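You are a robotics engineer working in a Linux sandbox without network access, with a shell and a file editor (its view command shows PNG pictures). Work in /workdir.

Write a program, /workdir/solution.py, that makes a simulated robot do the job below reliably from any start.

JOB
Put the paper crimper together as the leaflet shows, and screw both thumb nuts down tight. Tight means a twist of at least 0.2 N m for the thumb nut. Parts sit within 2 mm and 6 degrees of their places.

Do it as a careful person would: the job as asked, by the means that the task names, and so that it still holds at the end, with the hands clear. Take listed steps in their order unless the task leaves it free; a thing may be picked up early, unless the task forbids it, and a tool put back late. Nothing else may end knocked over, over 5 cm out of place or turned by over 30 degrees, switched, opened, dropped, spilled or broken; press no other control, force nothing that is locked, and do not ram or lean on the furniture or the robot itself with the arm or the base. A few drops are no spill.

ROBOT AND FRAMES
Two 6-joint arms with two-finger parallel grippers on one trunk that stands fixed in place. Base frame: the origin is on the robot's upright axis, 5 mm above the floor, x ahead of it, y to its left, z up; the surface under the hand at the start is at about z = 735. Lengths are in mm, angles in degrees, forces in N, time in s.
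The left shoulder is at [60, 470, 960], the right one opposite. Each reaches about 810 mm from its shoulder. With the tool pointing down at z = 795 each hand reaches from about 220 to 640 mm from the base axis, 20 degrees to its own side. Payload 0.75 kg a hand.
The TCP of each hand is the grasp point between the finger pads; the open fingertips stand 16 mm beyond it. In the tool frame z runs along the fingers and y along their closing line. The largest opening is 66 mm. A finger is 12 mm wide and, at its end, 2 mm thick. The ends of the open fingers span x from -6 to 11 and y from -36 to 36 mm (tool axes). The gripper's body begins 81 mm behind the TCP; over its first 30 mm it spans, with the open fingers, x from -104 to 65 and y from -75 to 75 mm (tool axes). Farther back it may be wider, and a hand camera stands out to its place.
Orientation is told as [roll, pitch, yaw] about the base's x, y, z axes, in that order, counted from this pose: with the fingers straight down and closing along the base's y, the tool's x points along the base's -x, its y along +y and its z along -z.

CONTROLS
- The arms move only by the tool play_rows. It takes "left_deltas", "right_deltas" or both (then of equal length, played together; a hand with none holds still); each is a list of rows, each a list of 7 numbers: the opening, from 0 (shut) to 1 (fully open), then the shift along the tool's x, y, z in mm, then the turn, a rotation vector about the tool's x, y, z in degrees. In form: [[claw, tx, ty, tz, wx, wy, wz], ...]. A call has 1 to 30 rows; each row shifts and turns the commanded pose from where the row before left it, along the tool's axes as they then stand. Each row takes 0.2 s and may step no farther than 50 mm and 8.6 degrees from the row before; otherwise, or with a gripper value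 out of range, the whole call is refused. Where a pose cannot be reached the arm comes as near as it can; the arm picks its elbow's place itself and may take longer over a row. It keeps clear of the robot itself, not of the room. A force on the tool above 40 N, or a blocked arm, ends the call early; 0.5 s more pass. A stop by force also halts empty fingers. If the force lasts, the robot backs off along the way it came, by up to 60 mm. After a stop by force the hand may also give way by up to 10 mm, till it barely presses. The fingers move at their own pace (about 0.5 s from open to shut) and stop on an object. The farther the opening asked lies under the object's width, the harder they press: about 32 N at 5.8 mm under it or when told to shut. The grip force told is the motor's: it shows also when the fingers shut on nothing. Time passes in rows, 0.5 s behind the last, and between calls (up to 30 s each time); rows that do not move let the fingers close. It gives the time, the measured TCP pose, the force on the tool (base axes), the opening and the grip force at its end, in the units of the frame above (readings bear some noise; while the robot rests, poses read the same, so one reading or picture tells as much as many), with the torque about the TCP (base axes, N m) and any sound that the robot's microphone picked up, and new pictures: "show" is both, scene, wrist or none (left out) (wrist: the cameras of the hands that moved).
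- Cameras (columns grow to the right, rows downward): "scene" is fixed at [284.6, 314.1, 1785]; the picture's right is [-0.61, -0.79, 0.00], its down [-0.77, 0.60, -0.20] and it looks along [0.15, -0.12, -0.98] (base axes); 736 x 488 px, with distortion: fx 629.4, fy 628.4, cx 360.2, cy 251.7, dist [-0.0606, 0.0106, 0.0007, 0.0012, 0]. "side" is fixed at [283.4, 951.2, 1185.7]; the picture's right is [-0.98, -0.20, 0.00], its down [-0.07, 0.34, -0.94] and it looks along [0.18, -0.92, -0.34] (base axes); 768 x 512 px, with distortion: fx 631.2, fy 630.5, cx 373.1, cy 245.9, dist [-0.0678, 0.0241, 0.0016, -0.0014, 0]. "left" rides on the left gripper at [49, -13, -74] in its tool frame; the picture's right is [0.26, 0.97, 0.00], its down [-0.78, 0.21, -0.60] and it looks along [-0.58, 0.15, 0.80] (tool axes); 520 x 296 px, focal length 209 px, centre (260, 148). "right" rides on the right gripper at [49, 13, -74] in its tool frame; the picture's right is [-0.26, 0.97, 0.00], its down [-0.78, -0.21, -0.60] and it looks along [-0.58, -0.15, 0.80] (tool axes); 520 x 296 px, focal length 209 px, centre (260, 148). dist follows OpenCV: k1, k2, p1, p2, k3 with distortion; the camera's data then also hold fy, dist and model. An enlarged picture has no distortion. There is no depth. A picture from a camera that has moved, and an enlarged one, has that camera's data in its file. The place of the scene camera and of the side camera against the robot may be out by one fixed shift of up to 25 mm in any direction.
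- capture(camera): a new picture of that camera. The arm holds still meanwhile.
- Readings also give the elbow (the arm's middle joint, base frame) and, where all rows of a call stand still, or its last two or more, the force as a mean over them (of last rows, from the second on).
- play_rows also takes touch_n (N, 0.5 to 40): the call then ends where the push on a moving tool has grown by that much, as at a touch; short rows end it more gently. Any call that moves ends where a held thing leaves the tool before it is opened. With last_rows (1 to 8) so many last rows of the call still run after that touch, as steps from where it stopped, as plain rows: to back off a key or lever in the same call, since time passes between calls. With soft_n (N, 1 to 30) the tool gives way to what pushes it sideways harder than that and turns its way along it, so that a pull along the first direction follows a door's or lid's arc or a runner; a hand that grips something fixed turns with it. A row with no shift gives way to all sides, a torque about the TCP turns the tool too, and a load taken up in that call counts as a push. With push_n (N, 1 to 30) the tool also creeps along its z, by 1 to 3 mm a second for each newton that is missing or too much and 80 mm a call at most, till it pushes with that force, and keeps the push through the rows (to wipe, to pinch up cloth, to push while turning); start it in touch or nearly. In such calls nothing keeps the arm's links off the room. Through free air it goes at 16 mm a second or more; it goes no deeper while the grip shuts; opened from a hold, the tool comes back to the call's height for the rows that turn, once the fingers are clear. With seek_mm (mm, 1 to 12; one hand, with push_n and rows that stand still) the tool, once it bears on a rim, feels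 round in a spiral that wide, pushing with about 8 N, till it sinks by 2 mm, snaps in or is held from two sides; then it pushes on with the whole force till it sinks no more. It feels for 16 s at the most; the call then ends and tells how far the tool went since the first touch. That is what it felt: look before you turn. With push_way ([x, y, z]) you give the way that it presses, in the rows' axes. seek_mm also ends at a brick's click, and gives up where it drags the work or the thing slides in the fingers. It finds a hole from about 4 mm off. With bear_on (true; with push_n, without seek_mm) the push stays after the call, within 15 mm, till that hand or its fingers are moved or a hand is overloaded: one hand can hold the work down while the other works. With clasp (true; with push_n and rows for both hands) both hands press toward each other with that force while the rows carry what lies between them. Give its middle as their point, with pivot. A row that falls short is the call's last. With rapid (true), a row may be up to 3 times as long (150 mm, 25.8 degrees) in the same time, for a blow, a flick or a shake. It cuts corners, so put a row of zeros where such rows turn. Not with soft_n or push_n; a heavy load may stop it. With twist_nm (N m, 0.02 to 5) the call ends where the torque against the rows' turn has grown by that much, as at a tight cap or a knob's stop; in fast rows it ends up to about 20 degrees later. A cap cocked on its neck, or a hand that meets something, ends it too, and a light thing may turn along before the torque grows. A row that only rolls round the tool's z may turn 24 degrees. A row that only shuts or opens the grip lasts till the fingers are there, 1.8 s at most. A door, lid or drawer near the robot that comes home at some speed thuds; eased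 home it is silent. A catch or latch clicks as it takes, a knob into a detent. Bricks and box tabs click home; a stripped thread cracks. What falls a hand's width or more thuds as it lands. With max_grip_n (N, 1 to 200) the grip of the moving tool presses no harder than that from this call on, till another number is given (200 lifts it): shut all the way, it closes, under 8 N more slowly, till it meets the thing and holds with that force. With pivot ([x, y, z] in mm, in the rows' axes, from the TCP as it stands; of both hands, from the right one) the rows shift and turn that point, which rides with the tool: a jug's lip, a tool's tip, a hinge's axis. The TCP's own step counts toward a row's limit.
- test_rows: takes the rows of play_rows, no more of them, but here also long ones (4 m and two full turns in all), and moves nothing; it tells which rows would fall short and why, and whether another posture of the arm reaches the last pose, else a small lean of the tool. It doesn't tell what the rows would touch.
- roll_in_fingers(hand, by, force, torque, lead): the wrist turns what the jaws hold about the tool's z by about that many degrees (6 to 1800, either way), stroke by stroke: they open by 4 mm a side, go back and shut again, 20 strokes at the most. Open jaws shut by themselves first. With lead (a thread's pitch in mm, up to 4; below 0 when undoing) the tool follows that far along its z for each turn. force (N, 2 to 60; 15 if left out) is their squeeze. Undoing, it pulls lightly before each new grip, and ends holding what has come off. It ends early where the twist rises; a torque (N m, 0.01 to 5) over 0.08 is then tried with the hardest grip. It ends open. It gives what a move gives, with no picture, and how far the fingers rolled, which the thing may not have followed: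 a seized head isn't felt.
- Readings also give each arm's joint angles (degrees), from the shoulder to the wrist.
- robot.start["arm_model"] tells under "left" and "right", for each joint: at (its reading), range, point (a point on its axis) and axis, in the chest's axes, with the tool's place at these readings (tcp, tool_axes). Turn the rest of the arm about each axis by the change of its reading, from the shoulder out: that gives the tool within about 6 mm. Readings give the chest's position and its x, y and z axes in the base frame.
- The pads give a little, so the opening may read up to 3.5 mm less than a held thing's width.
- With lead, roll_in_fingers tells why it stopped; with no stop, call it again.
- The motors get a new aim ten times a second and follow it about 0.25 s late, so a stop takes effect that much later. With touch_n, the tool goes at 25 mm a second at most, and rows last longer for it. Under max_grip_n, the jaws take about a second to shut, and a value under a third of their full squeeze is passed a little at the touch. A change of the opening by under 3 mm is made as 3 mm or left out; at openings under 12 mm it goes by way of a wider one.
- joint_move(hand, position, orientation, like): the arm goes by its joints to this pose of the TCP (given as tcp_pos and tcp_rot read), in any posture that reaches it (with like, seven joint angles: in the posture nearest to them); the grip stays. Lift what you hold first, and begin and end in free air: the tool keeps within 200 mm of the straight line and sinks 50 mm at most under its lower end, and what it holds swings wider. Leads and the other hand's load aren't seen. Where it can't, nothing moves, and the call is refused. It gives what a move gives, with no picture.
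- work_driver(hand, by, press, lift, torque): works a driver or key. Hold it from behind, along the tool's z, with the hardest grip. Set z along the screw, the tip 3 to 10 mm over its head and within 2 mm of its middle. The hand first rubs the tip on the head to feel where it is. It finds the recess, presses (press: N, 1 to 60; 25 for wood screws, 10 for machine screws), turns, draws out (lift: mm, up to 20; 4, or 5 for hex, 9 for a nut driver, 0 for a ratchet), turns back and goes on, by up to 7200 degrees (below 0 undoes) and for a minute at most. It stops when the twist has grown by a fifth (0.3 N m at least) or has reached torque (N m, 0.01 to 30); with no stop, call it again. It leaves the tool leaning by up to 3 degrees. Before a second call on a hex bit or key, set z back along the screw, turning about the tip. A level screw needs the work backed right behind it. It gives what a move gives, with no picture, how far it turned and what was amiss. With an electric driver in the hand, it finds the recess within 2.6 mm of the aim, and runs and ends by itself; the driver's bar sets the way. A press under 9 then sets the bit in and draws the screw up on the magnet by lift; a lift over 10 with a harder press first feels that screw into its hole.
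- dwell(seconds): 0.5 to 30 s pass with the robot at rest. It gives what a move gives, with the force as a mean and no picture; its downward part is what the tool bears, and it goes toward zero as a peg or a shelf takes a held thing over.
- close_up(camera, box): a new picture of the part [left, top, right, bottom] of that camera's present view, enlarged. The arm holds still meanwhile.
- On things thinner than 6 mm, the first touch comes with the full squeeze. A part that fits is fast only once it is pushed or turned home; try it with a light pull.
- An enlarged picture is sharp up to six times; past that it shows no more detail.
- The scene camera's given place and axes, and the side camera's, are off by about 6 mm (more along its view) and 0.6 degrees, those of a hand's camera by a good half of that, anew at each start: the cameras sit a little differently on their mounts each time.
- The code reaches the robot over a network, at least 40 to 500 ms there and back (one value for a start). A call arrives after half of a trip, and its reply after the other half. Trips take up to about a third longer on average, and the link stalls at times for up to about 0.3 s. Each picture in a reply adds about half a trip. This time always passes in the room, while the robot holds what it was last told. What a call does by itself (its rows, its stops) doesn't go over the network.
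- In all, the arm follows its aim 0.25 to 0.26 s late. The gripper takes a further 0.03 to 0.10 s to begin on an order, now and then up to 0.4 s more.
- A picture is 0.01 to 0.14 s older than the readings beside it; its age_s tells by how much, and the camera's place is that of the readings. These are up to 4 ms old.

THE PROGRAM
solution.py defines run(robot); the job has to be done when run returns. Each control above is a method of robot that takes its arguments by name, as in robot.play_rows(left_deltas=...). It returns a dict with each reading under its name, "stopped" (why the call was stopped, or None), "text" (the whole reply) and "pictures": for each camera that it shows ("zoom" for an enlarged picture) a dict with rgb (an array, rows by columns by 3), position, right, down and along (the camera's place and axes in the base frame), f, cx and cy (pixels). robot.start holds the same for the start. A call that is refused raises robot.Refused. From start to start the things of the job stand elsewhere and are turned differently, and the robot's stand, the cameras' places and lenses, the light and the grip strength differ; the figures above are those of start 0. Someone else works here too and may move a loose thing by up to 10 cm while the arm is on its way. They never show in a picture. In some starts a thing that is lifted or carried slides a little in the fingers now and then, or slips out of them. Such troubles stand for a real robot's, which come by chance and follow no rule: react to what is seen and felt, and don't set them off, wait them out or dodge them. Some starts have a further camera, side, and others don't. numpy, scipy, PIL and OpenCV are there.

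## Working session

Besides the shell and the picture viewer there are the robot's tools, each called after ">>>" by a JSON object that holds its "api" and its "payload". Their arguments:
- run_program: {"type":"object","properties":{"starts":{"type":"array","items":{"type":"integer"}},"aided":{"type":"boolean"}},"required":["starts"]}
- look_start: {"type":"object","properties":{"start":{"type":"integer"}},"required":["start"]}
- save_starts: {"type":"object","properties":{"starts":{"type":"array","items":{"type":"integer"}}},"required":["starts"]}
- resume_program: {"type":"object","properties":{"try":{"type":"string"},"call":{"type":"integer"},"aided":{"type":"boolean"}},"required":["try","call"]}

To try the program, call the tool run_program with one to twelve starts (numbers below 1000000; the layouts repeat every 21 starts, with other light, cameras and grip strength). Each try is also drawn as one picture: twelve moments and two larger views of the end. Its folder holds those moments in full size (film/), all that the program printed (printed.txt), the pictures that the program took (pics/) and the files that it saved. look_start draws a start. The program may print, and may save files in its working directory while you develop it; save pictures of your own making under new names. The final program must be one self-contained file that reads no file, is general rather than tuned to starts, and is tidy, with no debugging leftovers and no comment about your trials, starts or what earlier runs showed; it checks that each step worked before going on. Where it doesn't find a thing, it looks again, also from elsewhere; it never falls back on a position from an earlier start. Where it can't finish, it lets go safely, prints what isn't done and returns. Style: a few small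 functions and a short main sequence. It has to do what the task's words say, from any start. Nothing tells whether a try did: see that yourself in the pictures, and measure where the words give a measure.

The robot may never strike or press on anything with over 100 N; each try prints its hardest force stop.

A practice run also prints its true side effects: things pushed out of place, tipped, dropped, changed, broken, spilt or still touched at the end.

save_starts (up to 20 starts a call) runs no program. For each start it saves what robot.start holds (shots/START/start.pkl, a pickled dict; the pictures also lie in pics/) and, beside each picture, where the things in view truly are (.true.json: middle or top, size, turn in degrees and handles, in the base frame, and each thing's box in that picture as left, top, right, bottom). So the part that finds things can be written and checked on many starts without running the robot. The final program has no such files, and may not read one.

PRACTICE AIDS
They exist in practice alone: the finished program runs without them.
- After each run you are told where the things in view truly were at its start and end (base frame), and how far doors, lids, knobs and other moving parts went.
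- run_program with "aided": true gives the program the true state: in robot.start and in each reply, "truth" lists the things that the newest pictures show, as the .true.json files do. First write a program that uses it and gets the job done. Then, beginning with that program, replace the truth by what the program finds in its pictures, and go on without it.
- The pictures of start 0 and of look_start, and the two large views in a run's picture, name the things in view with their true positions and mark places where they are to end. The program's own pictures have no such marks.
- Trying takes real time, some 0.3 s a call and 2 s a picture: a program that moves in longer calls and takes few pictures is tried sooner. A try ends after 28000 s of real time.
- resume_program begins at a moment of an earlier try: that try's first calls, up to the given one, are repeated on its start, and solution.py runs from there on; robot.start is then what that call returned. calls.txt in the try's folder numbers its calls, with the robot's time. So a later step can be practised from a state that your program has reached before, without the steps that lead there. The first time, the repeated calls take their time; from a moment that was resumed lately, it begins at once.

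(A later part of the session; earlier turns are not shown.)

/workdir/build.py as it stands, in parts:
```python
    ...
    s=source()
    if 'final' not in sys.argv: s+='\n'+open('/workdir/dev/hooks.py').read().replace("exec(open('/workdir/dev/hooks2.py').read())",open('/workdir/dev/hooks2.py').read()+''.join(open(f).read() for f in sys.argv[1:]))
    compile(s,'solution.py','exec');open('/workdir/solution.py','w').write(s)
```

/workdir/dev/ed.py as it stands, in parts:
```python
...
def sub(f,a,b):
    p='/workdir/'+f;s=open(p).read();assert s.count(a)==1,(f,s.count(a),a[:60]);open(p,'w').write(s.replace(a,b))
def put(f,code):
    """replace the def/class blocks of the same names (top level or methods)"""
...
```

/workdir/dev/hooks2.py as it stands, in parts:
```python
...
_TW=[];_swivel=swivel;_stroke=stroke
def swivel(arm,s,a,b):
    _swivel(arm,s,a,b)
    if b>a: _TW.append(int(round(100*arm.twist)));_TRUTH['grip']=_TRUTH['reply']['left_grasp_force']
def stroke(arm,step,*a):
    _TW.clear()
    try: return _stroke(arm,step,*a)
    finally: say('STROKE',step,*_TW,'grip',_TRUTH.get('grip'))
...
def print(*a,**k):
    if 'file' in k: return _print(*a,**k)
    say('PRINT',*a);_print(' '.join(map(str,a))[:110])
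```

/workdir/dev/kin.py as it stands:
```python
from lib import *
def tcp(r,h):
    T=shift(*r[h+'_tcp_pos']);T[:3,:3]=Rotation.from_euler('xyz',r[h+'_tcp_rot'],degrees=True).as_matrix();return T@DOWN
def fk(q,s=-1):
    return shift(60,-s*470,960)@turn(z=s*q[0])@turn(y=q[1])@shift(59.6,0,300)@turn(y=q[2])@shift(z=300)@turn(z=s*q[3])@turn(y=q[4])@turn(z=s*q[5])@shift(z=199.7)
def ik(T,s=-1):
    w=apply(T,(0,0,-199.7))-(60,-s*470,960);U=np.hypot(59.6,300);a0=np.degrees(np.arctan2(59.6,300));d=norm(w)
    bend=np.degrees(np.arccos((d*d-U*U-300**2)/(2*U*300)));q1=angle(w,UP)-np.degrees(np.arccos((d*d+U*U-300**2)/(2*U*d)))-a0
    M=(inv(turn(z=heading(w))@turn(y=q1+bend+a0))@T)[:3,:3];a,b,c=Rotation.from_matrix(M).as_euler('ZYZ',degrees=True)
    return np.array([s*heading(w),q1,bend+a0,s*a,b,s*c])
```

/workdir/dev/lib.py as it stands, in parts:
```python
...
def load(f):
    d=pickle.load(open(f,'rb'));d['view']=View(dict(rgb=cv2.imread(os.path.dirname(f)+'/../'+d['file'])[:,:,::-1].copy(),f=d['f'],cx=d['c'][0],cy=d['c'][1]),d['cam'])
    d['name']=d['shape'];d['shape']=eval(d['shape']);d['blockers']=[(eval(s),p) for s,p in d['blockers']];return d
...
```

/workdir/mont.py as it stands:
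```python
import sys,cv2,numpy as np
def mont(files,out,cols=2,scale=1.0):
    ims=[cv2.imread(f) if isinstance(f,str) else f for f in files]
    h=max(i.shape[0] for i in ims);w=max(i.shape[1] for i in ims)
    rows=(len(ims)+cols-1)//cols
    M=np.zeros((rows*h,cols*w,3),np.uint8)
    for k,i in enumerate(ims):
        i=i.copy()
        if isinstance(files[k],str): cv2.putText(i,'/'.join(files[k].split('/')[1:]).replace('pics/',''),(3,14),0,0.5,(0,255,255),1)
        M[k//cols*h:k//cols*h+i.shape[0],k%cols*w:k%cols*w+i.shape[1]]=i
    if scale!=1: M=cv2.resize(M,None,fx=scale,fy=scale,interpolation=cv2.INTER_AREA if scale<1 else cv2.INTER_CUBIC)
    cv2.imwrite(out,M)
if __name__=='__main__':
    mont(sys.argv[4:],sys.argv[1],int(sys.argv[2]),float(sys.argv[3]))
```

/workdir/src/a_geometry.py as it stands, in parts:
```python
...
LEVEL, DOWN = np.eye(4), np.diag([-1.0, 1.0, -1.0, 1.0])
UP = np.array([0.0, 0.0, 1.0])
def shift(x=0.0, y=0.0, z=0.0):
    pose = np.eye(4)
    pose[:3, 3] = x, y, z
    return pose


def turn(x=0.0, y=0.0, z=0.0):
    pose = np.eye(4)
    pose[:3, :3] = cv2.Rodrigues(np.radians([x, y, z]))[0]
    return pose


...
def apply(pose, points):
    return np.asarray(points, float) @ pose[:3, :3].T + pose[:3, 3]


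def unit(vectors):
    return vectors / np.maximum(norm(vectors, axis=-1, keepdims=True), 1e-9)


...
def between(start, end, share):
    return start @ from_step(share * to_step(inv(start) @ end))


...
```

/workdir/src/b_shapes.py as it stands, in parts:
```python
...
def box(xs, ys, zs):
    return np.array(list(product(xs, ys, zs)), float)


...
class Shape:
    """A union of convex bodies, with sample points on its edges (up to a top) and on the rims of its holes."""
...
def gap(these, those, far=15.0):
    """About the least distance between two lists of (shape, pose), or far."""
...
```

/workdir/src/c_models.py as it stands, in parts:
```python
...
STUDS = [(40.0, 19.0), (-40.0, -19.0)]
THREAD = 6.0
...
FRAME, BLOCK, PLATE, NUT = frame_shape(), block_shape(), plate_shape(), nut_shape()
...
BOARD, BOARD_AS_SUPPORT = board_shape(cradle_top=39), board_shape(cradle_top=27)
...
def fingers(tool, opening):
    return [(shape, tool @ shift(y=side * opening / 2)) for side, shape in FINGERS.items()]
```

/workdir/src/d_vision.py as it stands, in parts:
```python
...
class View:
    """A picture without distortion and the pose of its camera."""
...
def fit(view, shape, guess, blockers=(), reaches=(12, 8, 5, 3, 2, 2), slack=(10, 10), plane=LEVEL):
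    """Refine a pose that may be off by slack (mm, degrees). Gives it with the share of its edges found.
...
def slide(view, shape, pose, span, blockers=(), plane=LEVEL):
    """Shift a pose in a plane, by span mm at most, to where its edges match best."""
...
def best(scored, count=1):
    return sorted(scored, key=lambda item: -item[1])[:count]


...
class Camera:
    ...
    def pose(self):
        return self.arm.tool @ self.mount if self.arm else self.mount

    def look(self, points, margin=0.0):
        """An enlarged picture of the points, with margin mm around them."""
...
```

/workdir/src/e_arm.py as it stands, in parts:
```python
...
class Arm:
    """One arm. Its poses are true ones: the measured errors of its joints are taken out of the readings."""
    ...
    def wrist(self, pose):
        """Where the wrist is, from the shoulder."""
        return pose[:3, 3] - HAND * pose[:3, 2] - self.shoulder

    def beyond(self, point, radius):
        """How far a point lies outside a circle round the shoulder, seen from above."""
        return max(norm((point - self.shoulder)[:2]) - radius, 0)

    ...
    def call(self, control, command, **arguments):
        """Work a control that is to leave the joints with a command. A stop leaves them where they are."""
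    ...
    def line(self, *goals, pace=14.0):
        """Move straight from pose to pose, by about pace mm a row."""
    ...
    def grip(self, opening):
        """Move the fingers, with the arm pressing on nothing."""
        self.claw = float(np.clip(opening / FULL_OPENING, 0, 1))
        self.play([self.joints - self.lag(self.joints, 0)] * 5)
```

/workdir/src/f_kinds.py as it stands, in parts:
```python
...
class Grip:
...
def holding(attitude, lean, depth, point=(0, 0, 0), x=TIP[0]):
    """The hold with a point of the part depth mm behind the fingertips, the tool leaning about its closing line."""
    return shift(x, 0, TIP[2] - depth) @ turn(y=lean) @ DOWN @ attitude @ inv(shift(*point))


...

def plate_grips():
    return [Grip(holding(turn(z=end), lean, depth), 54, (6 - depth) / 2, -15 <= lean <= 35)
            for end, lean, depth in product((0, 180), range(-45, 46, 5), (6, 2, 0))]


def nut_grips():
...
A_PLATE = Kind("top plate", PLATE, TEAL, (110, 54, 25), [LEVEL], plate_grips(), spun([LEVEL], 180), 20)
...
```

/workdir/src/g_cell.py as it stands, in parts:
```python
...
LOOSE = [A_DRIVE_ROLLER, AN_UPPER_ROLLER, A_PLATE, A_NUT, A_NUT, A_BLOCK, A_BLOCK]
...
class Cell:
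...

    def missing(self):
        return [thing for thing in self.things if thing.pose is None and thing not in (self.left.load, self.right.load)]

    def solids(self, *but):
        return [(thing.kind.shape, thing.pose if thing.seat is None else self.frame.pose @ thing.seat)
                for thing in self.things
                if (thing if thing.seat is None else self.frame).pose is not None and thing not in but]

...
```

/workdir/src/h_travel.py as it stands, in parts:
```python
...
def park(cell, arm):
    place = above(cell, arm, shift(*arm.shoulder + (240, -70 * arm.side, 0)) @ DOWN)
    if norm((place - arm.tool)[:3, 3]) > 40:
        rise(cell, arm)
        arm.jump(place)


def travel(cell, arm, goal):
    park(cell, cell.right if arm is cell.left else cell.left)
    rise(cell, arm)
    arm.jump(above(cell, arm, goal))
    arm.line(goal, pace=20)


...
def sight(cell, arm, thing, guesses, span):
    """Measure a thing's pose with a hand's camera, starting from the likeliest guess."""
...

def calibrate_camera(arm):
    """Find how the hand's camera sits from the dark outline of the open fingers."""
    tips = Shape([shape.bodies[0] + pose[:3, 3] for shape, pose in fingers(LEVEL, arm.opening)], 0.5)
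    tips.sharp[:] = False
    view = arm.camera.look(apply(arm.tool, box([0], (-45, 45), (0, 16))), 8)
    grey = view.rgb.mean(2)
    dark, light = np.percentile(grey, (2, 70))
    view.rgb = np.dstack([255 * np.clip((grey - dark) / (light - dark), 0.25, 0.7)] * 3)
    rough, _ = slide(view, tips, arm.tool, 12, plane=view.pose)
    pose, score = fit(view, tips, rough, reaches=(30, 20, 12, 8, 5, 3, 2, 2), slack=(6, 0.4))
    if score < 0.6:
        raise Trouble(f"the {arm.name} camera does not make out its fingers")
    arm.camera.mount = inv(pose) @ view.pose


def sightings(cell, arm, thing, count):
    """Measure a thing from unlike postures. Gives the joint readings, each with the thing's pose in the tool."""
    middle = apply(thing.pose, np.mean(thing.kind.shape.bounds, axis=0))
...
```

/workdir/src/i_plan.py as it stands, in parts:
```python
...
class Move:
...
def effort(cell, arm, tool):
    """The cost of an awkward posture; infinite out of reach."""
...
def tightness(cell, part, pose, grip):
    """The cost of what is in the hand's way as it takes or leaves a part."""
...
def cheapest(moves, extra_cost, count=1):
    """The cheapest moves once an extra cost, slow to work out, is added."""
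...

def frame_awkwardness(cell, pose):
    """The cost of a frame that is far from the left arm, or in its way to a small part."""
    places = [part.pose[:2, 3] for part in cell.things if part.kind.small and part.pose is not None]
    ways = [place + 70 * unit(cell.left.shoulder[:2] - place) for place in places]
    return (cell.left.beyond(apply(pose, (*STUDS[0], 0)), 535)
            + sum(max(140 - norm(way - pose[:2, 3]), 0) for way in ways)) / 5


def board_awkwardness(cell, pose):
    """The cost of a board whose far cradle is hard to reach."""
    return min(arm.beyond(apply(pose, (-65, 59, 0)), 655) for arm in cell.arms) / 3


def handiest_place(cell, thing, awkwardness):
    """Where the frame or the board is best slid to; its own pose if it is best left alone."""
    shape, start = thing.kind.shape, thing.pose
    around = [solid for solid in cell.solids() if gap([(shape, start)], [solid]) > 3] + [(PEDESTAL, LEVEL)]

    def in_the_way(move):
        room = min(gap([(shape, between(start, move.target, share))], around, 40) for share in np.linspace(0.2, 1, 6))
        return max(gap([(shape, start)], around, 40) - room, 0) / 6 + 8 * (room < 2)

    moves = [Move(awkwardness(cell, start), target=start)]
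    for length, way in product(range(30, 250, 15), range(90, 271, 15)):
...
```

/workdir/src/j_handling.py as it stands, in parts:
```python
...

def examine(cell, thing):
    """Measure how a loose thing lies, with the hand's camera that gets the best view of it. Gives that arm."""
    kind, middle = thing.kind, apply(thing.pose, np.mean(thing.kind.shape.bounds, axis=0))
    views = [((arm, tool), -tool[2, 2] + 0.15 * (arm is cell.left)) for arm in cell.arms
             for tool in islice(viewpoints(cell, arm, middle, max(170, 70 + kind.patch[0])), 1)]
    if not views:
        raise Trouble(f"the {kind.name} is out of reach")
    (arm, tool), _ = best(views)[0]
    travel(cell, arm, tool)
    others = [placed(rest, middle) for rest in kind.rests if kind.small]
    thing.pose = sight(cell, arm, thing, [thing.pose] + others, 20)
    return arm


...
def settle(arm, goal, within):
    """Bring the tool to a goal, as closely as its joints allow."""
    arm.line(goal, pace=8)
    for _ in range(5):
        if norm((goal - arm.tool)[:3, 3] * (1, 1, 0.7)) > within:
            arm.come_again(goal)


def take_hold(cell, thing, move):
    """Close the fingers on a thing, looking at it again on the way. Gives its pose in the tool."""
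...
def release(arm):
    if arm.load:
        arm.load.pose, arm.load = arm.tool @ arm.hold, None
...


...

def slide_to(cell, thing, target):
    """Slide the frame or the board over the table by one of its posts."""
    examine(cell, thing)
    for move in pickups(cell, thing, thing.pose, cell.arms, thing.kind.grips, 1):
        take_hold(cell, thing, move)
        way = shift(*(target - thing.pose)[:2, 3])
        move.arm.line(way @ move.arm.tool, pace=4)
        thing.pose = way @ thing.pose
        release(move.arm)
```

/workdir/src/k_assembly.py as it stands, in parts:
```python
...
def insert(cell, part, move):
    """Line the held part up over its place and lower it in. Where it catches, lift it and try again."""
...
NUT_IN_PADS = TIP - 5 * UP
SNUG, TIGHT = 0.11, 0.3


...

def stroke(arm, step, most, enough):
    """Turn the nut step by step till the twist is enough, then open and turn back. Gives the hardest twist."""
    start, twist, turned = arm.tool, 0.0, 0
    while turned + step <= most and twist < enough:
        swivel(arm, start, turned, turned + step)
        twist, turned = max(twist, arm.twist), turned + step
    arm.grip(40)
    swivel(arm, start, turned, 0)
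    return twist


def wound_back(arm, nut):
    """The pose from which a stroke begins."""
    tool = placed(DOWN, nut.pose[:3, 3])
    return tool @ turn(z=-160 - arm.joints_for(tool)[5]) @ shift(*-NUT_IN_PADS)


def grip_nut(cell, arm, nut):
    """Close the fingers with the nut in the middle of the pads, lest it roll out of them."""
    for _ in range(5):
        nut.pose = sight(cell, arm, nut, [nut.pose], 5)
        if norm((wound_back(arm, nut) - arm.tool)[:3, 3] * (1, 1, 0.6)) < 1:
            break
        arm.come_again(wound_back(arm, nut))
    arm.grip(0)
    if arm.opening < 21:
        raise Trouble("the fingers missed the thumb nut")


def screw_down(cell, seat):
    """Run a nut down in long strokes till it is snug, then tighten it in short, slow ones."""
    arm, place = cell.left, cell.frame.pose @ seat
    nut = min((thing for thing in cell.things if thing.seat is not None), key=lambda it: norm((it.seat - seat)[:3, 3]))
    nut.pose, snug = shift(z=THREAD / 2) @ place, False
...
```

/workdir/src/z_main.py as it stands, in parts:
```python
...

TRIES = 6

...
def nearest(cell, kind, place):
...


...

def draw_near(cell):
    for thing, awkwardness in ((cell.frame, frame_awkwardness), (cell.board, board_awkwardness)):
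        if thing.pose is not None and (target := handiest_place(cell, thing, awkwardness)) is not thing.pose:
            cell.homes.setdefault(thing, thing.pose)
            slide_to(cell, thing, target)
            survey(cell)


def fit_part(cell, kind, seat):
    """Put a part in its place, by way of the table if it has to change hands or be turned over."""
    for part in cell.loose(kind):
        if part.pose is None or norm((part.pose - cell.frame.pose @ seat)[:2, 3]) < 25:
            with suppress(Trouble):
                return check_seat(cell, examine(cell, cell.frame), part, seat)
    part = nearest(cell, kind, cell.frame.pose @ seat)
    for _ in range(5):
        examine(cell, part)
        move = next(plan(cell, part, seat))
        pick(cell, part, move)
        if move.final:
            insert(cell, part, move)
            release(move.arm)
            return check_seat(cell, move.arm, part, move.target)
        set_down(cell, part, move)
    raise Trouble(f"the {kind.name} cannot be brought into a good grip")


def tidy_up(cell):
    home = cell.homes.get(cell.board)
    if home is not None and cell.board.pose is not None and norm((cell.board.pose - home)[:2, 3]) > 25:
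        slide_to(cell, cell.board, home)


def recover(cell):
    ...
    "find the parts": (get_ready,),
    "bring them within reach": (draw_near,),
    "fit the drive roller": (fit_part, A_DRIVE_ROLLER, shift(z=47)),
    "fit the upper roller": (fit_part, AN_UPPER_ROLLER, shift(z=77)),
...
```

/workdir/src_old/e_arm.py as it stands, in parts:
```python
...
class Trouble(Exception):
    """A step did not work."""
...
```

View /workdir/v/a.png

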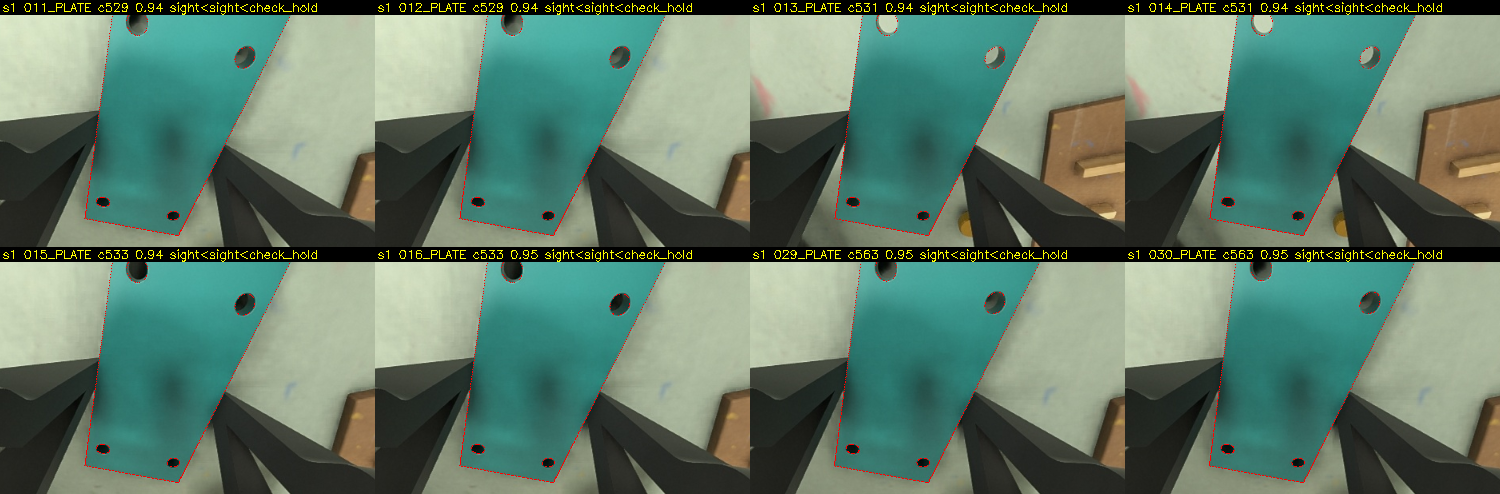

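```bash
cd /workdir; grep -vE "^\[[0-9]+\]    " runs/024_start1/log.txt | cut -c1-170 | sed -n 21,34p; grep -m1 "^\[534\] play" runs/024_start1/log.txt | cut -c180-600; tail -50 runs/024_start1/calls.txt | head -28 | tr '\n' ';'
```

```text
[563]   check_hold plate d30 0.95 moved [-0.2  0.1  0.9  0.  -0.   0.1] 
[565]   check_hold plate d32 0.94 moved [ 0.1  0.  -0.1 -0.   0.  -0. ] 
[567]   check_hold plate d34 0.95 moved [-0.1 -0.   0.1 -0.  -0.   0. ] 
[569]   check_hold plate d36 0.94 moved [ 0.1  0.  -0.1  0.   0.1 -0. ] 
[571]   check_hold plate d38 0.95 moved [-0.1 -0.   0.1 -0.  -0.1  0. ] 
[573]   check_hold plate d40 0.94 moved [ 0.1  0.  -0.1  0.   0.1 -0. ] 
[575]   check_hold plate d42 0.95 moved [-0.1 -0.   0.1  0.  -0.   0. ] 
[577]   check_hold plate d44 0.94 moved [ 0.1  0.  -0.1  0.   0.  -0. ] 
[579]   check_hold plate d46 0.95 moved [-0.1 -0.   0.1 -0.  -0.   0. ] 
[581]   check_hold plate d48 0.93 moved [ 0.1  0.  -3.3  0.1 -0.1 -0. ] 
[583]   check_hold plate d50 0.95 moved [-0.1 -0.   0.1  0.  -0.1  0. ] 
[584] play_rows STOP stopped in row 6 (left hand): the held thing left the tool; the commanded pose is now the measured one | left joints allow a turn about the tool's z 
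[584] RECOVER  t 951.0
[592] search scene 2.9s
0, -230.0] / stopped in row 7 (left hand): the held thing left the tool; the commanded pose is now the measured one
543 894.1 s close_up;544 894.8 s close_up;545 895.3 s close_up;546 895.7 s close_up;547 896.2 s close_up;548 897.1 s close_up;549 900.2 s joint_move;550 902.7 s play_rows;551 903.0 s close_up;552 904.2 s play_rows;553 906.8 s play_rows;554 908.4 s joint_move;555 911.3 s play_rows;556 911.6 s close_up;557 913.4 s play_rows;558 915.8 s play_rows;559 916.0 s close_up;560 918.3 s play_rows;561 920.6 s play_rows;562 922.3 s play_rows;563 922.6 s close_up;564 925.1 s play_rows;565 925.3 s close_up;566 927.7 s play_rows;567 927.9 s close_up;568 930.3 s play_rows;569 930.5 s close_up;570 932.8 s play_rows;
```

```bash
cd /workdir
cat > /tmp/f.py <<'E'
import sys;sys.path.insert(0,'/workdir/dev')
from lib import *
fs=sorted(glob.glob('/workdir/runs/023_start2/pics/*zoom.png'))[:2]+sorted(glob.glob('/workdir/runs/023_start3/pics/*zoom.png'))[1:2]
mont([cv2.imread(f) for f in fs],'/workdir/v/a.png',3)
E
python /tmp/f.py; cat dev/eye.py
```

```text
from kin import *
TIPS=lambda w:Shape([FINGERS[s].bodies[0]+(0,s*w/2,0) for s in(-1,1)],.5)
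ims=[]
for D in sorted(glob.glob('/workdir/runs/009*')):
    log,lag,fing=pickle.load(open(D+'/log.pkl','rb'))
    for hh,T,w,pc in fing:
        rgb=pc['rgb'];g=rgb.mean(2);lo,hi=np.percentile(g,(3,70))
        sil=np.clip((g-lo)/(hi-lo),.25,.7);sil=np.dstack([sil*255]*3).astype(np.uint8)
        v=View({**pc,'rgb':sil},inv(T)@camera_pose(pc));S=TIPS(w);S.sharp[:]=False
        X,sc=fit([v],S,slide(v,S,np.eye(4),12),reaches=(30,20,12,8,5,3,2,2),slack=(6,6,6,.4,.4,.4));print(D[-8:],hh,w,apply(X,(0,0,8))-(0,0,8),to_step(X)[3:],round(sc,2))
        v.rgb=rgb;ims.append(draw(v,[(S,X)]))
mont(ims[:12],'/workdir/v/a.png',3)
```

View /workdir/v/a.png

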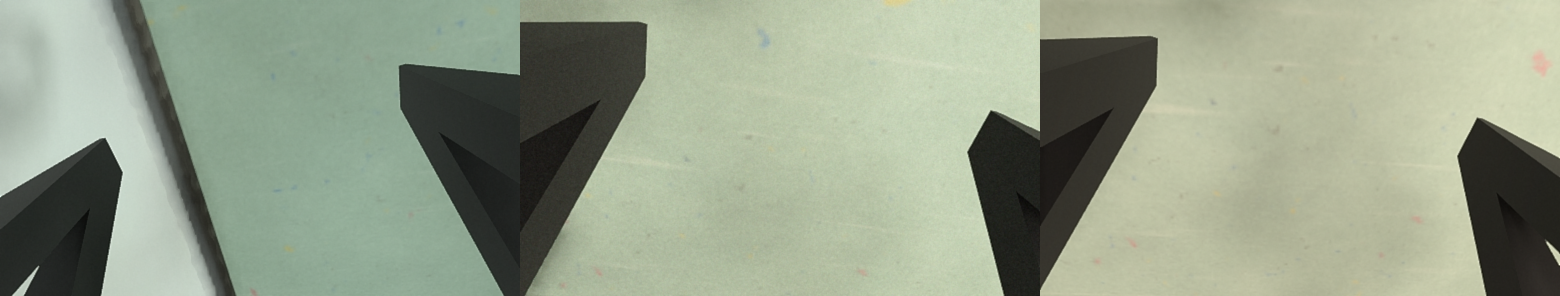

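```bash
cd /workdir; cat > dev/eye.py <<'E'
import sys;sys.path.insert(0,'/workdir/dev')
from lib import *
st=pickle.load(open('/workdir/shots/1/start.pkl','rb'))
class R: start=st
M={n:Arm(R,n).camera.mount for n in('left','right')}
tips=Shape([shape.bodies[0]+pose[:3,3] for shape,pose in fingers(LEVEL,66)],.5);tips.sharp[:]=False
for D in sorted(glob.glob('/workdir/runs/'+sys.argv[1])):
    o=D[-11:]
    for n,f in zip(('right','left'),sorted(glob.glob(D+'/pics/*zoom.png'))[:2]):
        j=json.load(open(f[:-3]+'json'));j['rgb']=cv2.imread(f)[:,:,::-1].copy();view=View(j,M[n])
        grey=view.rgb.mean(2);dark,light=np.percentile(grey,(2,70));view.rgb=np.dstack([255*np.clip((grey-dark)/(light-dark),.25,.7)]*3)
        r=[slide(view,tips,shift(*k*view.pose[:3,2]),12,plane=view.pose) for k in (0,-4,4,-8,8)]
        fs=[fit(view,tips,p,reaches=(30,20,12,8,5,3,2,2),slack=(6,.4)) for p,_ in r];p,s=best(fs)[0]
        o+=f' | {[round(float(s),2) for _,s in fs]} {p[:3,3].round(1)}'
    print(o)
E
python dev/eye.py '023*'
```

```text
/023_start0 | [0.97, 0.97, 0.96, 0.97, 0.5] [ 0.9  1.9 -1.6] | [0.91, 0.91, 0.91, 0.91, 0.91] [2.  1.  2.2]
/023_start1 | [0.96, 0.96, 0.6, 0.96, 0.41] [ 5.   0.6 -3.5] | [0.92, 0.92, 0.92, 0.53, 0.92] [-0.5  2.2  5.2]
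023_start13 | [0.94, 0.94, 0.51, 0.94, 0.45] [ 2.5  0.8 -5.2] | [0.97, 0.97, 0.46, 0.96, 0.43] [ 3.5  0.5 -7.5]
/023_start2 | [0.96, 0.96, 0.96, 0.96, 0.96] [-1.9  2.3 -1.1] | [0.36, 0.39, 0.35, 0.86, 0.34] [ 10.6   0.5 -10.4]
/023_start3 | [0.92, 0.92, 0.92, 0.91, 0.92] [-1.6 -1.2  0.3] | [0.98, 0.98, 0.45, 0.98, 0.41] [ 5.6 -2.2 -5.3]
/023_start6 | [0.86, 0.86, 0.86, 0.52, 0.86] [ 1.1 -0.9  4.1] | [0.95, 0.95, 0.95, 0.95, 0.46] [ 4.4  0.1 -1.3]
```

```bash
cd /workdir; python - <<'E'
import sys;sys.path.insert(0,'dev')
from ed import *
put('src/h_travel.py','''
def calibrate_camera(arm):
    """Find how the hand's camera sits from the dark outline of the open fingers."""
    tips = Shape([shape.bodies[0] + pose[:3, 3] for shape, pose in fingers(LEVEL, arm.opening)], 0.5)
    tips.sharp[:] = False
    for depths in (range(-21, 22, 3), [0]):
        view = arm.camera.look(apply(arm.tool, box([0], (-45, 45), (0, 16))), 8)
        grey = view.rgb.mean(2)
        dark, light = np.percentile(grey, (2, 70))
        view.rgb = np.dstack([255 * np.clip((grey - dark) / (light - dark), 0.25, 0.7)] * 3)
        guesses = [slide(view, tips, shift(*depth * view.pose[:3, 2]) @ arm.tool, 14, plane=view.pose)[0] for depth in depths]
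        pose, score = best(fit(view, tips, guess, reaches=(30, 20, 12, 8, 5, 3, 2, 2), slack=(8, 0.4))
                           for guess in [arm.tool] + guesses)[0]
        if score < 0.65:
            raise Trouble(f"the {arm.name} camera does not make out its fingers")
        arm.camera.mount = inv(pose) @ view.pose
''')
sub('src/h_travel.py','(240, -70 * arm.side, 0)','(240, 45, 0)')
put('src/f_kinds.py','''
def plate_grips():
    return [Grip(holding(turn(z=end), lean, depth), 54, cost, -15 <= lean <= 35)
            for end, lean, (depth, cost) in product((0, 180), range(-45, 46, 5), ((12, 0), (7, 2), (3, 4), (1.5, 10)))]
''')
sub('src/j_handling.py','norm((goal - arm.tool)[:3, 3] * (1, 1, 0.7)) > within','norm((goal - arm.tool)[:3, 3] * (1, 1, 0.8)) > within')
put('src/j_handling.py','''
def slide_to(cell, thing, target):
    """Slide the frame or the board over the table by one of its posts."""
    examine(cell, thing)
    move = way_to_slide(cell, thing, shift(*(target - thing.pose)[:2, 3]))
    take_hold(cell, thing, move)
    move.arm.line(move.target @ inv(move.grip.hold), pace=4)
    thing.pose = move.target
    release(move.arm)
''')
sub('src/i_plan.py','def frame_awkwardness(','''def way_to_slide(cell, thing, way):
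    moves = [Move(sum(effort(cell, arm, pose @ inv(grip.hold)) for pose in (thing.pose, way @ thing.pose)) / 2,
                  arm, grip, way @ thing.pose) for arm, grip in product(cell.arms, thing.kind.grips)]
    for move in cheapest(moves, lambda move: tightness(cell, thing, thing.pose, move.grip)):
        return move
    raise Trouble(f"no hand can slide the {thing.kind.name}")


def frame_awkwardness(''')
put('src/i_plan.py','''
def frame_awkwardness(cell, pose):
    """The cost of a frame that is far from the left arm or in the way to a part, and of pulling it along the pads."""
    across, along = abs((inv(cell.frame.pose) @ pose)[:2, 3])
    cost = cell.left.beyond(apply(pose, (*STUDS[0], 0)), 535) / 5 + max(along - across / 2, 0) / 8
    for part in cell.lying():
        place = part.pose[:2, 3]
        cost += (25 - gap([(FRAME, pose)], [(part.kind.shape, part.pose)], 25)) / 2
        if part.kind.small:
            cost += max(140 - norm(place + 70 * unit(cell.left.shoulder[:2] - place) - pose[:2, 3]), 0) / 5
    return cost


def board_awkwardness(cell, pose):
    """The cost of a board whose load is hard to reach. The plate is held best if it need not change hands."""
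    cost = 0
    for part in cell.lying():
        place = (inv(cell.board.pose) @ part.pose)[:3, 3]
        if BOARD.depth(place * (1, 1, 0) + UP) > 0:
            arms = [cell.left] if part.kind is A_PLATE else cell.arms
            cost += min(arm.beyond(apply(pose, place), 650) for arm in arms) / 3
    return cost
''')
put('src/g_cell.py','''
    def missing(self):
        return [thing for thing in self.things if thing.pose is None and thing not in (self.left.load, self.right.load)]

    def lying(self):
        return [thing for thing in self.things if thing.kind in LOOSE and thing.seat is None and thing.pose is not None]
''')
sub('src/k_assembly.py','SNUG, TIGHT = 0.11, 0.3\n','SNUG, TIGHT, AMPLE = 0.15, 0.29, 0.38       # N m at the wrist, whose own friction takes up to 0.06\n')
put('src/k_assembly.py','''
def stroke(arm, step, most, enough):
    """Turn the nut step by step till the twist is enough, then open and turn back. Gives the hardest twist."""
    start, twist, turned = arm.tool, 0.0, 0
    while turned + step <= most and twist < enough:
        swivel(arm, start, turned, turned + step)
        turned += step
        if arm.twist > max(twist, SNUG) - 0.03:
            twist = max(twist, arm.steady_twist())
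    arm.grip(40)
    swivel(arm, start, turned, 0)
    return twist


def screw_down(cell, seat):
    """Run a nut down in long strokes till it is snug, then tighten it in short, slow ones."""
    arm, snug, twists = cell.left, False, []
    nut = min((thing for thing in cell.things if thing.seat is not None), key=lambda it: norm((it.seat - seat)[:3, 3]))
    nut.pose = cell.frame.pose @ seat @ shift(z=THREAD / 2)
    travel(cell, arm, shift(z=20) @ wound_back(arm, nut))
    nut.pose = sight(cell, arm, nut, [nut.pose], 10)
    arm.grip(40)
    for _ in range(18):
        grip_nut(cell, arm, nut)
        twist = stroke(arm, 2, 40, AMPLE) if snug else stroke(arm, 20, 320, SNUG)
        twists += [twist] * snug
        snug = twist >= SNUG
        if twists and twist >= (AMPLE if len(twists) < 2 else TIGHT):
            release(arm)
            print(f"A thumb nut is down, with {twist:.2f} N m at the wrist.")
            return
    raise Trouble("the thumb nut does not get tight")
''')
sub('src/k_assembly.py','twists += [twist] * snug','twists = twists + [twist] if snug else []')
s=open('src/e_arm.py').read().rstrip('\n')+'''

    def steady_twist(self):
        """The twist that the wrist keeps up about the tool's axis, as the mean of a few readings."""
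        readings = []
        for _ in range(5):
            self.call(self.robot.dwell, self.command, seconds=0.5)
            readings.append(self.twist)
        return np.mean(readings)
''';open('src/e_arm.py','w').write(s)
sub('src/z_main.py','''    "bring them within reach": (draw_near,),
''','')
sub('src/z_main.py','TRIES = 6','TRIES = 8')
sub('src/z_main.py','''    part = nearest(cell, kind, cell.frame.pose @ seat)
''','''    draw_near(cell)
    part = nearest(cell, kind, cell.frame.pose @ seat)
''')
put('src/z_main.py','''
def tidy_up(cell):
    board, home = cell.board, cell.homes.get(cell.board)
    if home is not None and board.pose is not None and (away := norm((board.pose - home)[:2, 3])) > 35:
        slide_to(cell, board, between(home, board.pose, 15 / away))
''')
sub('src/j_handling.py','''    examine(cell, thing)
    move = way_to_slide(cell, thing, shift(*(target - thing.pose)[:2, 3]))
''','''    way = shift(*(target - thing.pose)[:2, 3])
    examine(cell, thing)
    move = way_to_slide(cell, thing, way)
''')
s=open('dev/hooks2.py').read().replace("def stroke(arm,step,*a):","_st=Arm.steady_twist\ndef _st2(a): r=_st(a);_TW.append(f'({100*r:.0f})');return r\nArm.steady_twist=_st2\ndef stroke(arm,step,*a):");open('dev/hooks2.py','w').write(s)
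E
python build.py; cat dev/plantest.py; bash dev/pt.sh 2>&1 | sed -E 's/\| b.*\| p/| p/; s/\| n.*//' | cut -c1-230
```

```text
from offline import *
STEPS=[(A_DRIVE_ROLLER,shift(z=47)),(AN_UPPER_ROLLER,shift(z=77)),(A_BLOCK,shift(40,0,90)),(A_BLOCK,shift(-40,0,90)),(A_PLATE,shift(z=102)),(A_NUT,shift(40,19,114)),(A_NUT,shift(-40,-19,114))]
def world(n):
    c=Cell(Fake(n));T=truth(n);fr=[t for t in T if t['name'].endswith('frame')][0];c.table=fr['foot_top_z'][0]
    f=f'/workdir/v/seen{n}.pkl'
    if not os.path.exists(f): search(c,c.scene);pickle.dump([x.pose for x in c.things],open(f,'wb'))
    seen=pickle.load(open(f,'rb'));c.leaflet.pose=seen[0]
    for x in c.things[1:]: x.pose=None
    by=[t for t in T if t['name'].endswith('board')][0]['yaw']
    for x in c.things[1:]:
        t=[t for t in T if t['name'].endswith(x.kind.name)][0];T.remove(t);P=shift(*t['centre'])@turn(z=by if 'roller' in t['name'] else t['yaw'])
        if t['tilt'] and 'roller' not in t['name']:
            q=min([p for p,y in zip(seen,c.things) if p is not None and y.kind is x.kind],key=lambda p:norm(p[:3,3]-P[:3,3]));P=placed(q,P[:3,3])
        x.pose=P@inv(shift(*np.mean(x.kind.shape.bounds,axis=0)))
    return c
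if __name__=='__main__':
  for n in map(int,sys.argv[1:]):
    c=world(n);t0=time.time();o=''
    for th,aw in((c.frame,frame_awkwardness),(c.board,board_awkwardness)):
        T=handiest_place(c,th,aw);D=T@inv(th.pose)
        if T is th.pose: o+='- ';continue
        o+=f'{D[:2,3].round().astype(int)}'+''.join(f'{m.arm.name[0]}{m.cost:.0f}' for m in pickups(c,th,th.pose,c.arms,th.kind.grips,1))+' '
        for x in [x for x in c.things if gap([(th.kind.shape,th.pose)],[(x.kind.shape,x.pose)])<=3]: x.pose=D@x.pose
    for kind,seat in STEPS:
        part=c.loose(kind)[0];o+='| '+kind.name.split()[-1][0]+' '
        for _ in range(5):
            try: m=next(plan(c,part,seat))
            except Trouble: o+='NONE ';break
            a=angle(-(part.pose@inv(m.grip.hold))[:3,2],UP);b=angle(-(m.target@inv(m.grip.hold))[:3,2],UP);o+=f'{m.arm.name[0].upper()}{a:.0f}>{b:.0f}({m.cost:.0f}) '
            if m.final: break
            part.pose=c.landed(part,m.target)
        part.seat=seat
    print(n,f'{time.time()-t0:.0f}s',o,flush=True)
0 4s [-16  58]l0 - | r L20>0(7) | r L20>0(2) | p L5>5(3) 
1 6s [-82 143]l2 [-19  72]r0 | r R22>10(3) L6>0(1) | r R16>5(1) L5>0(1) | p L30>30(9) 
2 3s - - | r L25>0(11) | r L20>0(2) | p L0>0(3) 
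3 4s - [-29   8]l0 | r L15>0(1) | r L0>0(0) | p L0>0(2) 
4 8s - [-39  22]l5 | r L25>20(7) L4>0(0) | r L20>0(4) | p L10>10(4) 
5 5s - - | r L25>20(6) L4>0(0) | r L20>0(4) | p L10>10(3) 
6 4s - - | r L25>0(11) | r L20>0(2) | p L0>0(3) 
7 5s [ 0 60]l0 [-30   0]l2 | r L25>20(6) L4>0(0) | r L20>0(3) | p L10>10(3) 
8 18s [-64  64]l0 [-35 130]r5 | r L25>0(13) | r L20>0(2) | p L5>5(3) 
9 7s - [-65 -38]l2 | r L20>0(6) | r L20>0(2) | p L0>0(3) 
10 4s - [-30   0]l3 | r L20>5(8) | r L20>5(2) | p L0>0(3) 
11 6s [-16  58]l0 [ -8 -29]r2 | r R22>10(4) L6>0(1) | r R16>5(1) L5>0(1) | p L25>25(8) 
12 5s [-38  65]l0 [-43 -12]l2 | r L25>20(6) L4>0(1) | r L20>0(4) | p L10>10(4) 
13 5s [-35 130]l0 [-42 -42]r7 | r R29>25(10) L4>0(0) | r R22>10(3) L5>0(1) | p L30>30(11) 
14 6s [-31 116]l0 [-60   0]r4 | r R22>10(3) L6>0(1) | r R16>5(1) L5>0(1) | p L25>25(7) 
15 5s [ 0 90]l0 [-65 -38]l6 | r R21>5(3) L11>0(1) | r R11>5(3) L10>0(1) | p L30>30(9) 
16 5s [-52  91]l0 [-60   0]r4 | r R22>10(4) L6>0(1) | r R18>10(2) L5>0(1) | p L25>25(9) 
17 6s - [-42  42]l7 | r L20>0(7) | r L20>0(2) | p L5>5(3) 
18 5s [-30  52]l0 [-12  43]l2 | r L25>0(15) | r L20>0(3) | p L10>10(3) 
19 3s - - | r L20>0(7) | r L20>0(2) | p L0>0(2) 
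```

>>> {"api": "run_program", "payload": {"starts": [1,2,4,8,9,13,14,17], "aided": true}}

```text
start 1: the program ran to its end; ended at 4544 s after 3140 calls; force stops 0; side effects: none; picture: runs/025_start1/film.png
truly, at the start (base frame, mm): crimper frame middle [566.0, 90.0, 805.0], turned -77.0 degrees; drive roller middle [569.0, -154.0, 778.0], turned 86.0 degrees; upper roller middle [504.0, -142.0, 778.0], turned -93.0 degrees; bearing block middle [363.0, -290.0, 754.0], turned -177.0 degrees; bearing block middle [491.0, -258.0, 762.0], turned 39.0 degrees; top plate middle [436.0, -146.0, 770.0], turned -91.0 degrees; thumb nut middle [499.0, -324.0, 762.0], turned 5.0 degrees; thumb nut middle [341.0, -163.0, 754.0], turned 40.0 degrees; crimper parts board middle [508.0, -212.0, 765.0], turned -91.0 degrees
truly, at the end (base frame, mm): crimper frame middle [495.0, 279.0, 805.0], turned -129.0 degrees; drive roller middle [488.0, 272.0, 793.0], turned -39.0 degrees; upper roller middle [495.0, 279.0, 822.0], turned -39.0 degrees; bearing block middle [470.0, 249.0, 835.0], turned -129.0 degrees; bearing block middle [520.0, 310.0, 835.0], turned -129.0 degrees; top plate middle [494.0, 279.0, 848.0], turned 51.0 degrees; thumb nut middle [505.0, 322.0, 860.0], turned 46.0 degrees; thumb nut middle [485.0, 236.0, 860.0], turned 71.0 degrees; crimper parts board middle [501.0, -197.0, 765.0], turned -92.0 degrees
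Trouble: the left arm stopped: stopped in row 16 (left hand): the held thing left the tool; the commanded pose
Trouble: the left arm stopped: stopped in row 27 (left hand): the held thing left the tool; the commanded pose
Trouble: the left arm stopped: stopped in row 20 (left hand): the held thing left the tool; the commanded pose
Trouble: the bearing block is not where it was expected
Trouble: the bearing block is not where it was expected
Trouble: the right arm stopped: stopped in row 7 (right hand): the held thing left the tool; the commanded pos
Trouble: the right arm stopped: stopped in row 8 (right hand): the held thing left the tool; the commanded pos
Trouble: the thumb nut does not get tight
A thumb nut is down, with 0.30 N m at the wrist.
Trouble: the thumb nut does not get tight
A thumb nut is down, with 0.29 N m at the wrist.
The crimper is assembled and both thumb nuts are tight.

start 2: the program ran to its end; ended at 2127 s after 1307 calls; force stops 0; side effects: none; picture: runs/025_start2/film.png
truly, at the start (base frame, mm): crimper frame middle [543.0, 294.0, 791.0], turned -116.0 degrees; drive roller middle [583.0, 78.0, 764.0], turned 90.0 degrees; upper roller middle [517.0, 85.0, 764.0], turned -88.0 degrees; bearing block middle [471.0, -113.0, 748.0], turned 106.0 degrees; bearing block middle [467.0, 159.0, 741.0], turned -16.0 degrees; top plate middle [450.0, 75.0, 756.0], turned -86.0 degrees; thumb nut middle [480.0, -185.0, 740.0], turned -153.0 degrees; thumb nut middle [303.0, -14.0, 740.0], turned 113.0 degrees; crimper parts board middle [526.0, 15.0, 751.0], turned -86.0 degrees
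truly, at the end (base frame, mm): crimper frame middle [542.0, 294.0, 791.0], turned -117.0 degrees; drive roller middle [537.0, 285.0, 779.0], turned 153.0 degrees; upper roller middle [542.0, 294.0, 808.0], turned -27.0 degrees; bearing block middle [560.0, 329.0, 821.0], turned 63.0 degrees; bearing block middle [524.0, 259.0, 821.0], turned 63.0 degrees; top plate middle [542.0, 293.0, 834.0], turned 63.0 degrees; thumb nut middle [543.0, 338.0, 846.0], turned -114.0 degrees; thumb nut middle [541.0, 250.0, 846.0], turned 111.0 degrees
A thumb nut is down, with 0.31 N m at the wrist.
A thumb nut is down, with 0.32 N m at the wrist.
The crimper is assembled and both thumb nuts are tight.

start 4: the program ran to its end; ended at 2809 s after 1905 calls; force stops 0; side effects: none; picture: runs/025_start4/film.png
truly, at the start (base frame, mm): crimper frame middle [490.0, 194.0, 792.0], turned -89.0 degrees; drive roller middle [594.0, 7.0, 765.0], turned 95.0 degrees; upper roller middle [528.0, 9.0, 765.0], turned -78.0 degrees; bearing block middle [255.0, -48.0, 741.0], turned 8.0 degrees; bearing block middle [506.0, -255.0, 741.0], turned 68.0 degrees; top plate middle [461.0, -4.0, 757.0], turned -83.0 degrees; thumb nut middle [377.0, -184.0, 741.0], turned 113.0 degrees; thumb nut middle [451.0, -309.0, 741.0], turned -140.0 degrees; crimper parts board middle [542.0, -60.0, 752.0], turned -83.0 degrees
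truly, at the end (base frame, mm): crimper frame middle [490.0, 195.0, 792.0], turned -90.0 degrees; drive roller middle [490.0, 183.0, 780.0], turned 180.0 degrees; upper roller middle [490.0, 195.0, 809.0], turned 180.0 degrees; bearing block middle [490.0, 155.0, 822.0], turned 90.0 degrees; bearing block middle [490.0, 235.0, 822.0], turned -90.0 degrees; top plate middle [490.0, 195.0, 835.0], turned -90.0 degrees; thumb nut middle [509.0, 154.0, 847.0], turned 145.0 degrees; thumb nut middle [471.0, 235.0, 847.0], turned -98.0 degrees
Trouble: the bearing block is not where it was expected
Trouble: the left arm stopped: stopped in row 11 (left hand): the held thing left the tool; the commanded pose
A thumb nut is down, with 0.31 N m at the wrist.
A thumb nut is down, with 0.34 N m at the wrist.
The crimper is assembled and both thumb nuts are tight.

start 8: the program ran to its end; ended at 2484 s after 1443 calls; force stops 0; side effects: none; picture: runs/025_start8/film.png
truly, at the start (base frame, mm): crimper frame middle [556.0, 181.0, 789.0], turned -57.0 degrees; drive roller middle [612.0, -57.0, 762.0], turned 92.0 degrees; upper roller middle [547.0, -51.0, 762.0], turned -90.0 degrees; bearing block middle [394.0, -17.0, 738.0], turned -83.0 degrees; bearing block middle [690.0, -183.0, 740.0], turned 94.0 degrees; top plate middle [479.0, -61.0, 754.0], turned -86.0 degrees; thumb nut middle [569.0, -176.0, 746.0], turned 120.0 degrees; thumb nut middle [265.0, -90.0, 738.0], turned 34.0 degrees; crimper parts board middle [557.0, -121.0, 750.0], turned -86.0 degrees
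truly, at the end (base frame, mm): crimper frame middle [476.0, 269.0, 789.0], turned -73.0 degrees; drive roller middle [479.0, 258.0, 777.0], turned -163.0 degrees; upper roller middle [477.0, 269.0, 806.0], turned -163.0 degrees; bearing block middle [488.0, 231.0, 820.0], turned -73.0 degrees; bearing block middle [464.0, 306.0, 820.0], turned -73.0 degrees; top plate middle [476.0, 269.0, 832.0], turned -72.0 degrees; thumb nut middle [506.0, 236.0, 844.0], turned 143.0 degrees; thumb nut middle [446.0, 301.0, 844.0], turned -68.0 degrees
A thumb nut is down, with 0.34 N m at the wrist.
Trouble: the thumb nut is not where it was expected
A thumb nut is down, with 0.32 N m at the wrist.
The crimper is assembled and both thumb nuts are tight.

start 9: the program ran to its end; ended at 861 s after 606 calls; force stops 0; side effects: none; picture: runs/025_start9/film.png
truly, at the start (base frame, mm): crimper frame middle [534.0, 260.0, 791.0], turned -94.0 degrees; drive roller middle [594.0, 80.0, 764.0], turned 95.0 degrees; upper roller middle [528.0, 82.0, 764.0], turned -86.0 degrees; bearing block middle [638.0, -46.0, 748.0], turned 63.0 degrees; bearing block middle [436.0, -107.0, 742.0], turned 36.0 degrees; top plate middle [461.0, 69.0, 756.0], turned -83.0 degrees; thumb nut middle [548.0, -167.0, 740.0], turned 178.0 degrees; thumb nut middle [384.0, 105.0, 740.0], turned -142.0 degrees; crimper parts board middle [542.0, 14.0, 751.0], turned -83.0 degrees
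truly, at the end (base frame, mm): crimper frame middle [534.0, 260.0, 791.0], turned -94.0 degrees; drive roller middle [533.0, 249.0, 779.0], turned 176.0 degrees; upper roller middle [534.0, 260.0, 808.0], turned 176.0 degrees; bearing block middle [531.0, 220.0, 821.0], turned 86.0 degrees; bearing block middle [404.0, 294.0, 742.0], turned 69.0 degrees; top plate middle [412.0, 20.0, 756.0], turned -82.0 degrees; thumb nut middle [547.0, -176.0, 740.0], turned 180.0 degrees; thumb nut middle [363.0, 100.0, 740.0], turned -170.0 degrees
Trouble: the bearing block is not where it was expected
Trouble: the bearing block is not where it was expected
Trouble: the bearing block is not where it was expected
Trouble: the bearing block is not where it was expected
Trouble: the bearing block is not where it was expected
Trouble: no hand can take the bearing block
Trouble: the bearing block is not where it was expected
Trouble: the bearing block is not where it was expected
Trouble: the bearing block is not where it was expected
Not done: fit the second bearing block, fit the top plate, fit the first thumb nut, tighten the first thumb nu

start 13: the program ran to its end; ended at 2587 s after 1545 calls; force stops 0; side effects: none; picture: runs/025_start13/film.png
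truly, at the start (base frame, mm): crimper frame middle [522.0, 234.0, 804.0], turned -90.0 degrees; drive roller middle [634.0, -20.0, 777.0], turned 82.0 degrees; upper roller middle [570.0, -5.0, 777.0], turned -86.0 degrees; bearing block middle [485.0, 104.0, 753.0], turned -159.0 degrees; bearing block middle [394.0, -78.0, 753.0], turned -129.0 degrees; top plate middle [502.0, -4.0, 769.0], turned -94.0 degrees; thumb nut middle [548.0, -197.0, 761.0], turned 150.0 degrees; thumb nut middle [637.0, 214.0, 753.0], turned 56.0 degrees; crimper parts board middle [570.0, -75.0, 764.0], turned -94.0 degrees
truly, at the end (base frame, mm): crimper frame middle [487.0, 352.0, 804.0], turned -93.0 degrees; drive roller middle [486.0, 341.0, 792.0], turned 177.0 degrees; upper roller middle [488.0, 352.0, 821.0], turned 177.0 degrees; bearing block middle [485.0, 312.0, 834.0], turned -93.0 degrees; bearing block middle [489.0, 392.0, 834.0], turned -93.0 degrees; top plate middle [487.0, 352.0, 847.0], turned -93.0 degrees; thumb nut middle [470.0, 393.0, 859.0], turned -168.0 degrees; thumb nut middle [504.0, 311.0, 859.0], turned -96.0 degrees
Trouble: the left arm stopped: stopped in row 6 (left hand): the held thing left the tool; the commanded pose 
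A thumb nut is down, with 0.31 N m at the wrist.
A thumb nut is down, with 0.31 N m at the wrist.
The crimper is assembled and both thumb nuts are tight.

start 14: the program ran to its end; ended at 4206 s after 2706 calls; force stops 0; side effects: none; picture: runs/025_start14/film.png
truly, at the start (base frame, mm): crimper frame middle [546.0, 178.0, 806.0], turned -75.0 degrees; drive roller middle [598.0, -55.0, 779.0], turned 101.0 degrees; upper roller middle [532.0, -55.0, 779.0], turned -86.0 degrees; bearing block middle [643.0, 69.0, 755.0], turned 100.0 degrees; bearing block middle [477.0, -226.0, 763.0], turned -168.0 degrees; top plate middle [466.0, -72.0, 771.0], turned -80.0 degrees; thumb nut middle [418.0, 208.0, 755.0], turned -148.0 degrees; thumb nut middle [643.0, -236.0, 763.0], turned -169.0 degrees; crimper parts board middle [549.0, -124.0, 766.0], turned -80.0 degrees; crimper leaflet middle [775.0, 183.0, 880.0], turned -79.0 degrees
truly, at the end (base frame, mm): crimper frame middle [512.0, 263.0, 806.0], turned -84.0 degrees; drive roller middle [513.0, 252.0, 794.0], turned -174.0 degrees; upper roller middle [511.0, 263.0, 823.0], turned -174.0 degrees; bearing block middle [516.0, 224.0, 836.0], turned -84.0 degrees; bearing block middle [507.0, 302.0, 836.0], turned -84.0 degrees; top plate middle [512.0, 263.0, 849.0], turned -84.0 degrees; thumb nut middle [535.0, 225.0, 861.0], turned -123.0 degrees; thumb nut middle [488.0, 301.0, 861.0], turned -116.0 degrees; crimper parts board middle [536.0, -124.0, 766.0], turned -81.0 degrees
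Trouble: the left arm stopped: stopped in row 10 (left hand): the held thing left the tool; the commanded pose
Trouble: the bearing block is not where it was expected
Trouble: the left arm stopped: stopped in row 10 (left hand): the held thing left the tool; the commanded pose
Trouble: the thumb nut does not get tight
A thumb nut is down, with 0.30 N m at the wrist.
A thumb nut is down, with 0.30 N m at the wrist.
The crimper is assembled and both thumb nuts are tight.

start 17: the program ran to its end; ended at 4691 s after 3447 calls; force stops 0; side effects: none; picture: runs/025_start17/film.png
truly, at the start (base frame, mm): crimper frame middle [520.0, 250.0, 790.0], turned -79.0 degrees; drive roller middle [622.0, 32.0, 763.0], turned 83.0 degrees; upper roller middle [558.0, 47.0, 763.0], turned -97.0 degrees; bearing block middle [649.0, -179.0, 741.0], turned 70.0 degrees; bearing block middle [381.0, 47.0, 740.0], turned -100.0 degrees; top plate middle [490.0, 47.0, 755.0], turned -94.0 degrees; thumb nut middle [535.0, -248.0, 739.0], turned 58.0 degrees; thumb nut middle [477.0, -245.0, 739.0], turned -51.0 degrees; crimper parts board middle [558.0, -23.0, 751.0], turned -94.0 degrees
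truly, at the end (base frame, mm): crimper frame middle [513.0, 264.0, 790.0], turned -93.0 degrees; drive roller middle [512.0, 254.0, 778.0], turned 177.0 degrees; upper roller middle [513.0, 264.0, 808.0], turned 177.0 degrees; bearing block middle [515.0, 304.0, 821.0], turned -93.0 degrees; bearing block middle [511.0, 225.0, 821.0], turned -93.0 degrees; top plate middle [513.0, 265.0, 833.0], turned -93.0 degrees; thumb nut middle [530.0, 223.0, 845.0], turned 96.0 degrees; thumb nut middle [496.0, 305.0, 845.0], turned -36.0 degrees
Trouble: the thumb nut does not get tight
A thumb nut is down, with 0.30 N m at the wrist.
Trouble: the thumb nut does not get tight
Trouble: the left arm stopped: stopped in row 4 (left hand): the held thing left the tool; the commanded pose 
Trouble: the left arm stopped: stopped in row 1 (left hand): the held thing left the tool; the commanded pose 
A thumb nut is down, with 0.31 N m at the wrist.
The crimper is assembled and both thumb nuts are tight.
```

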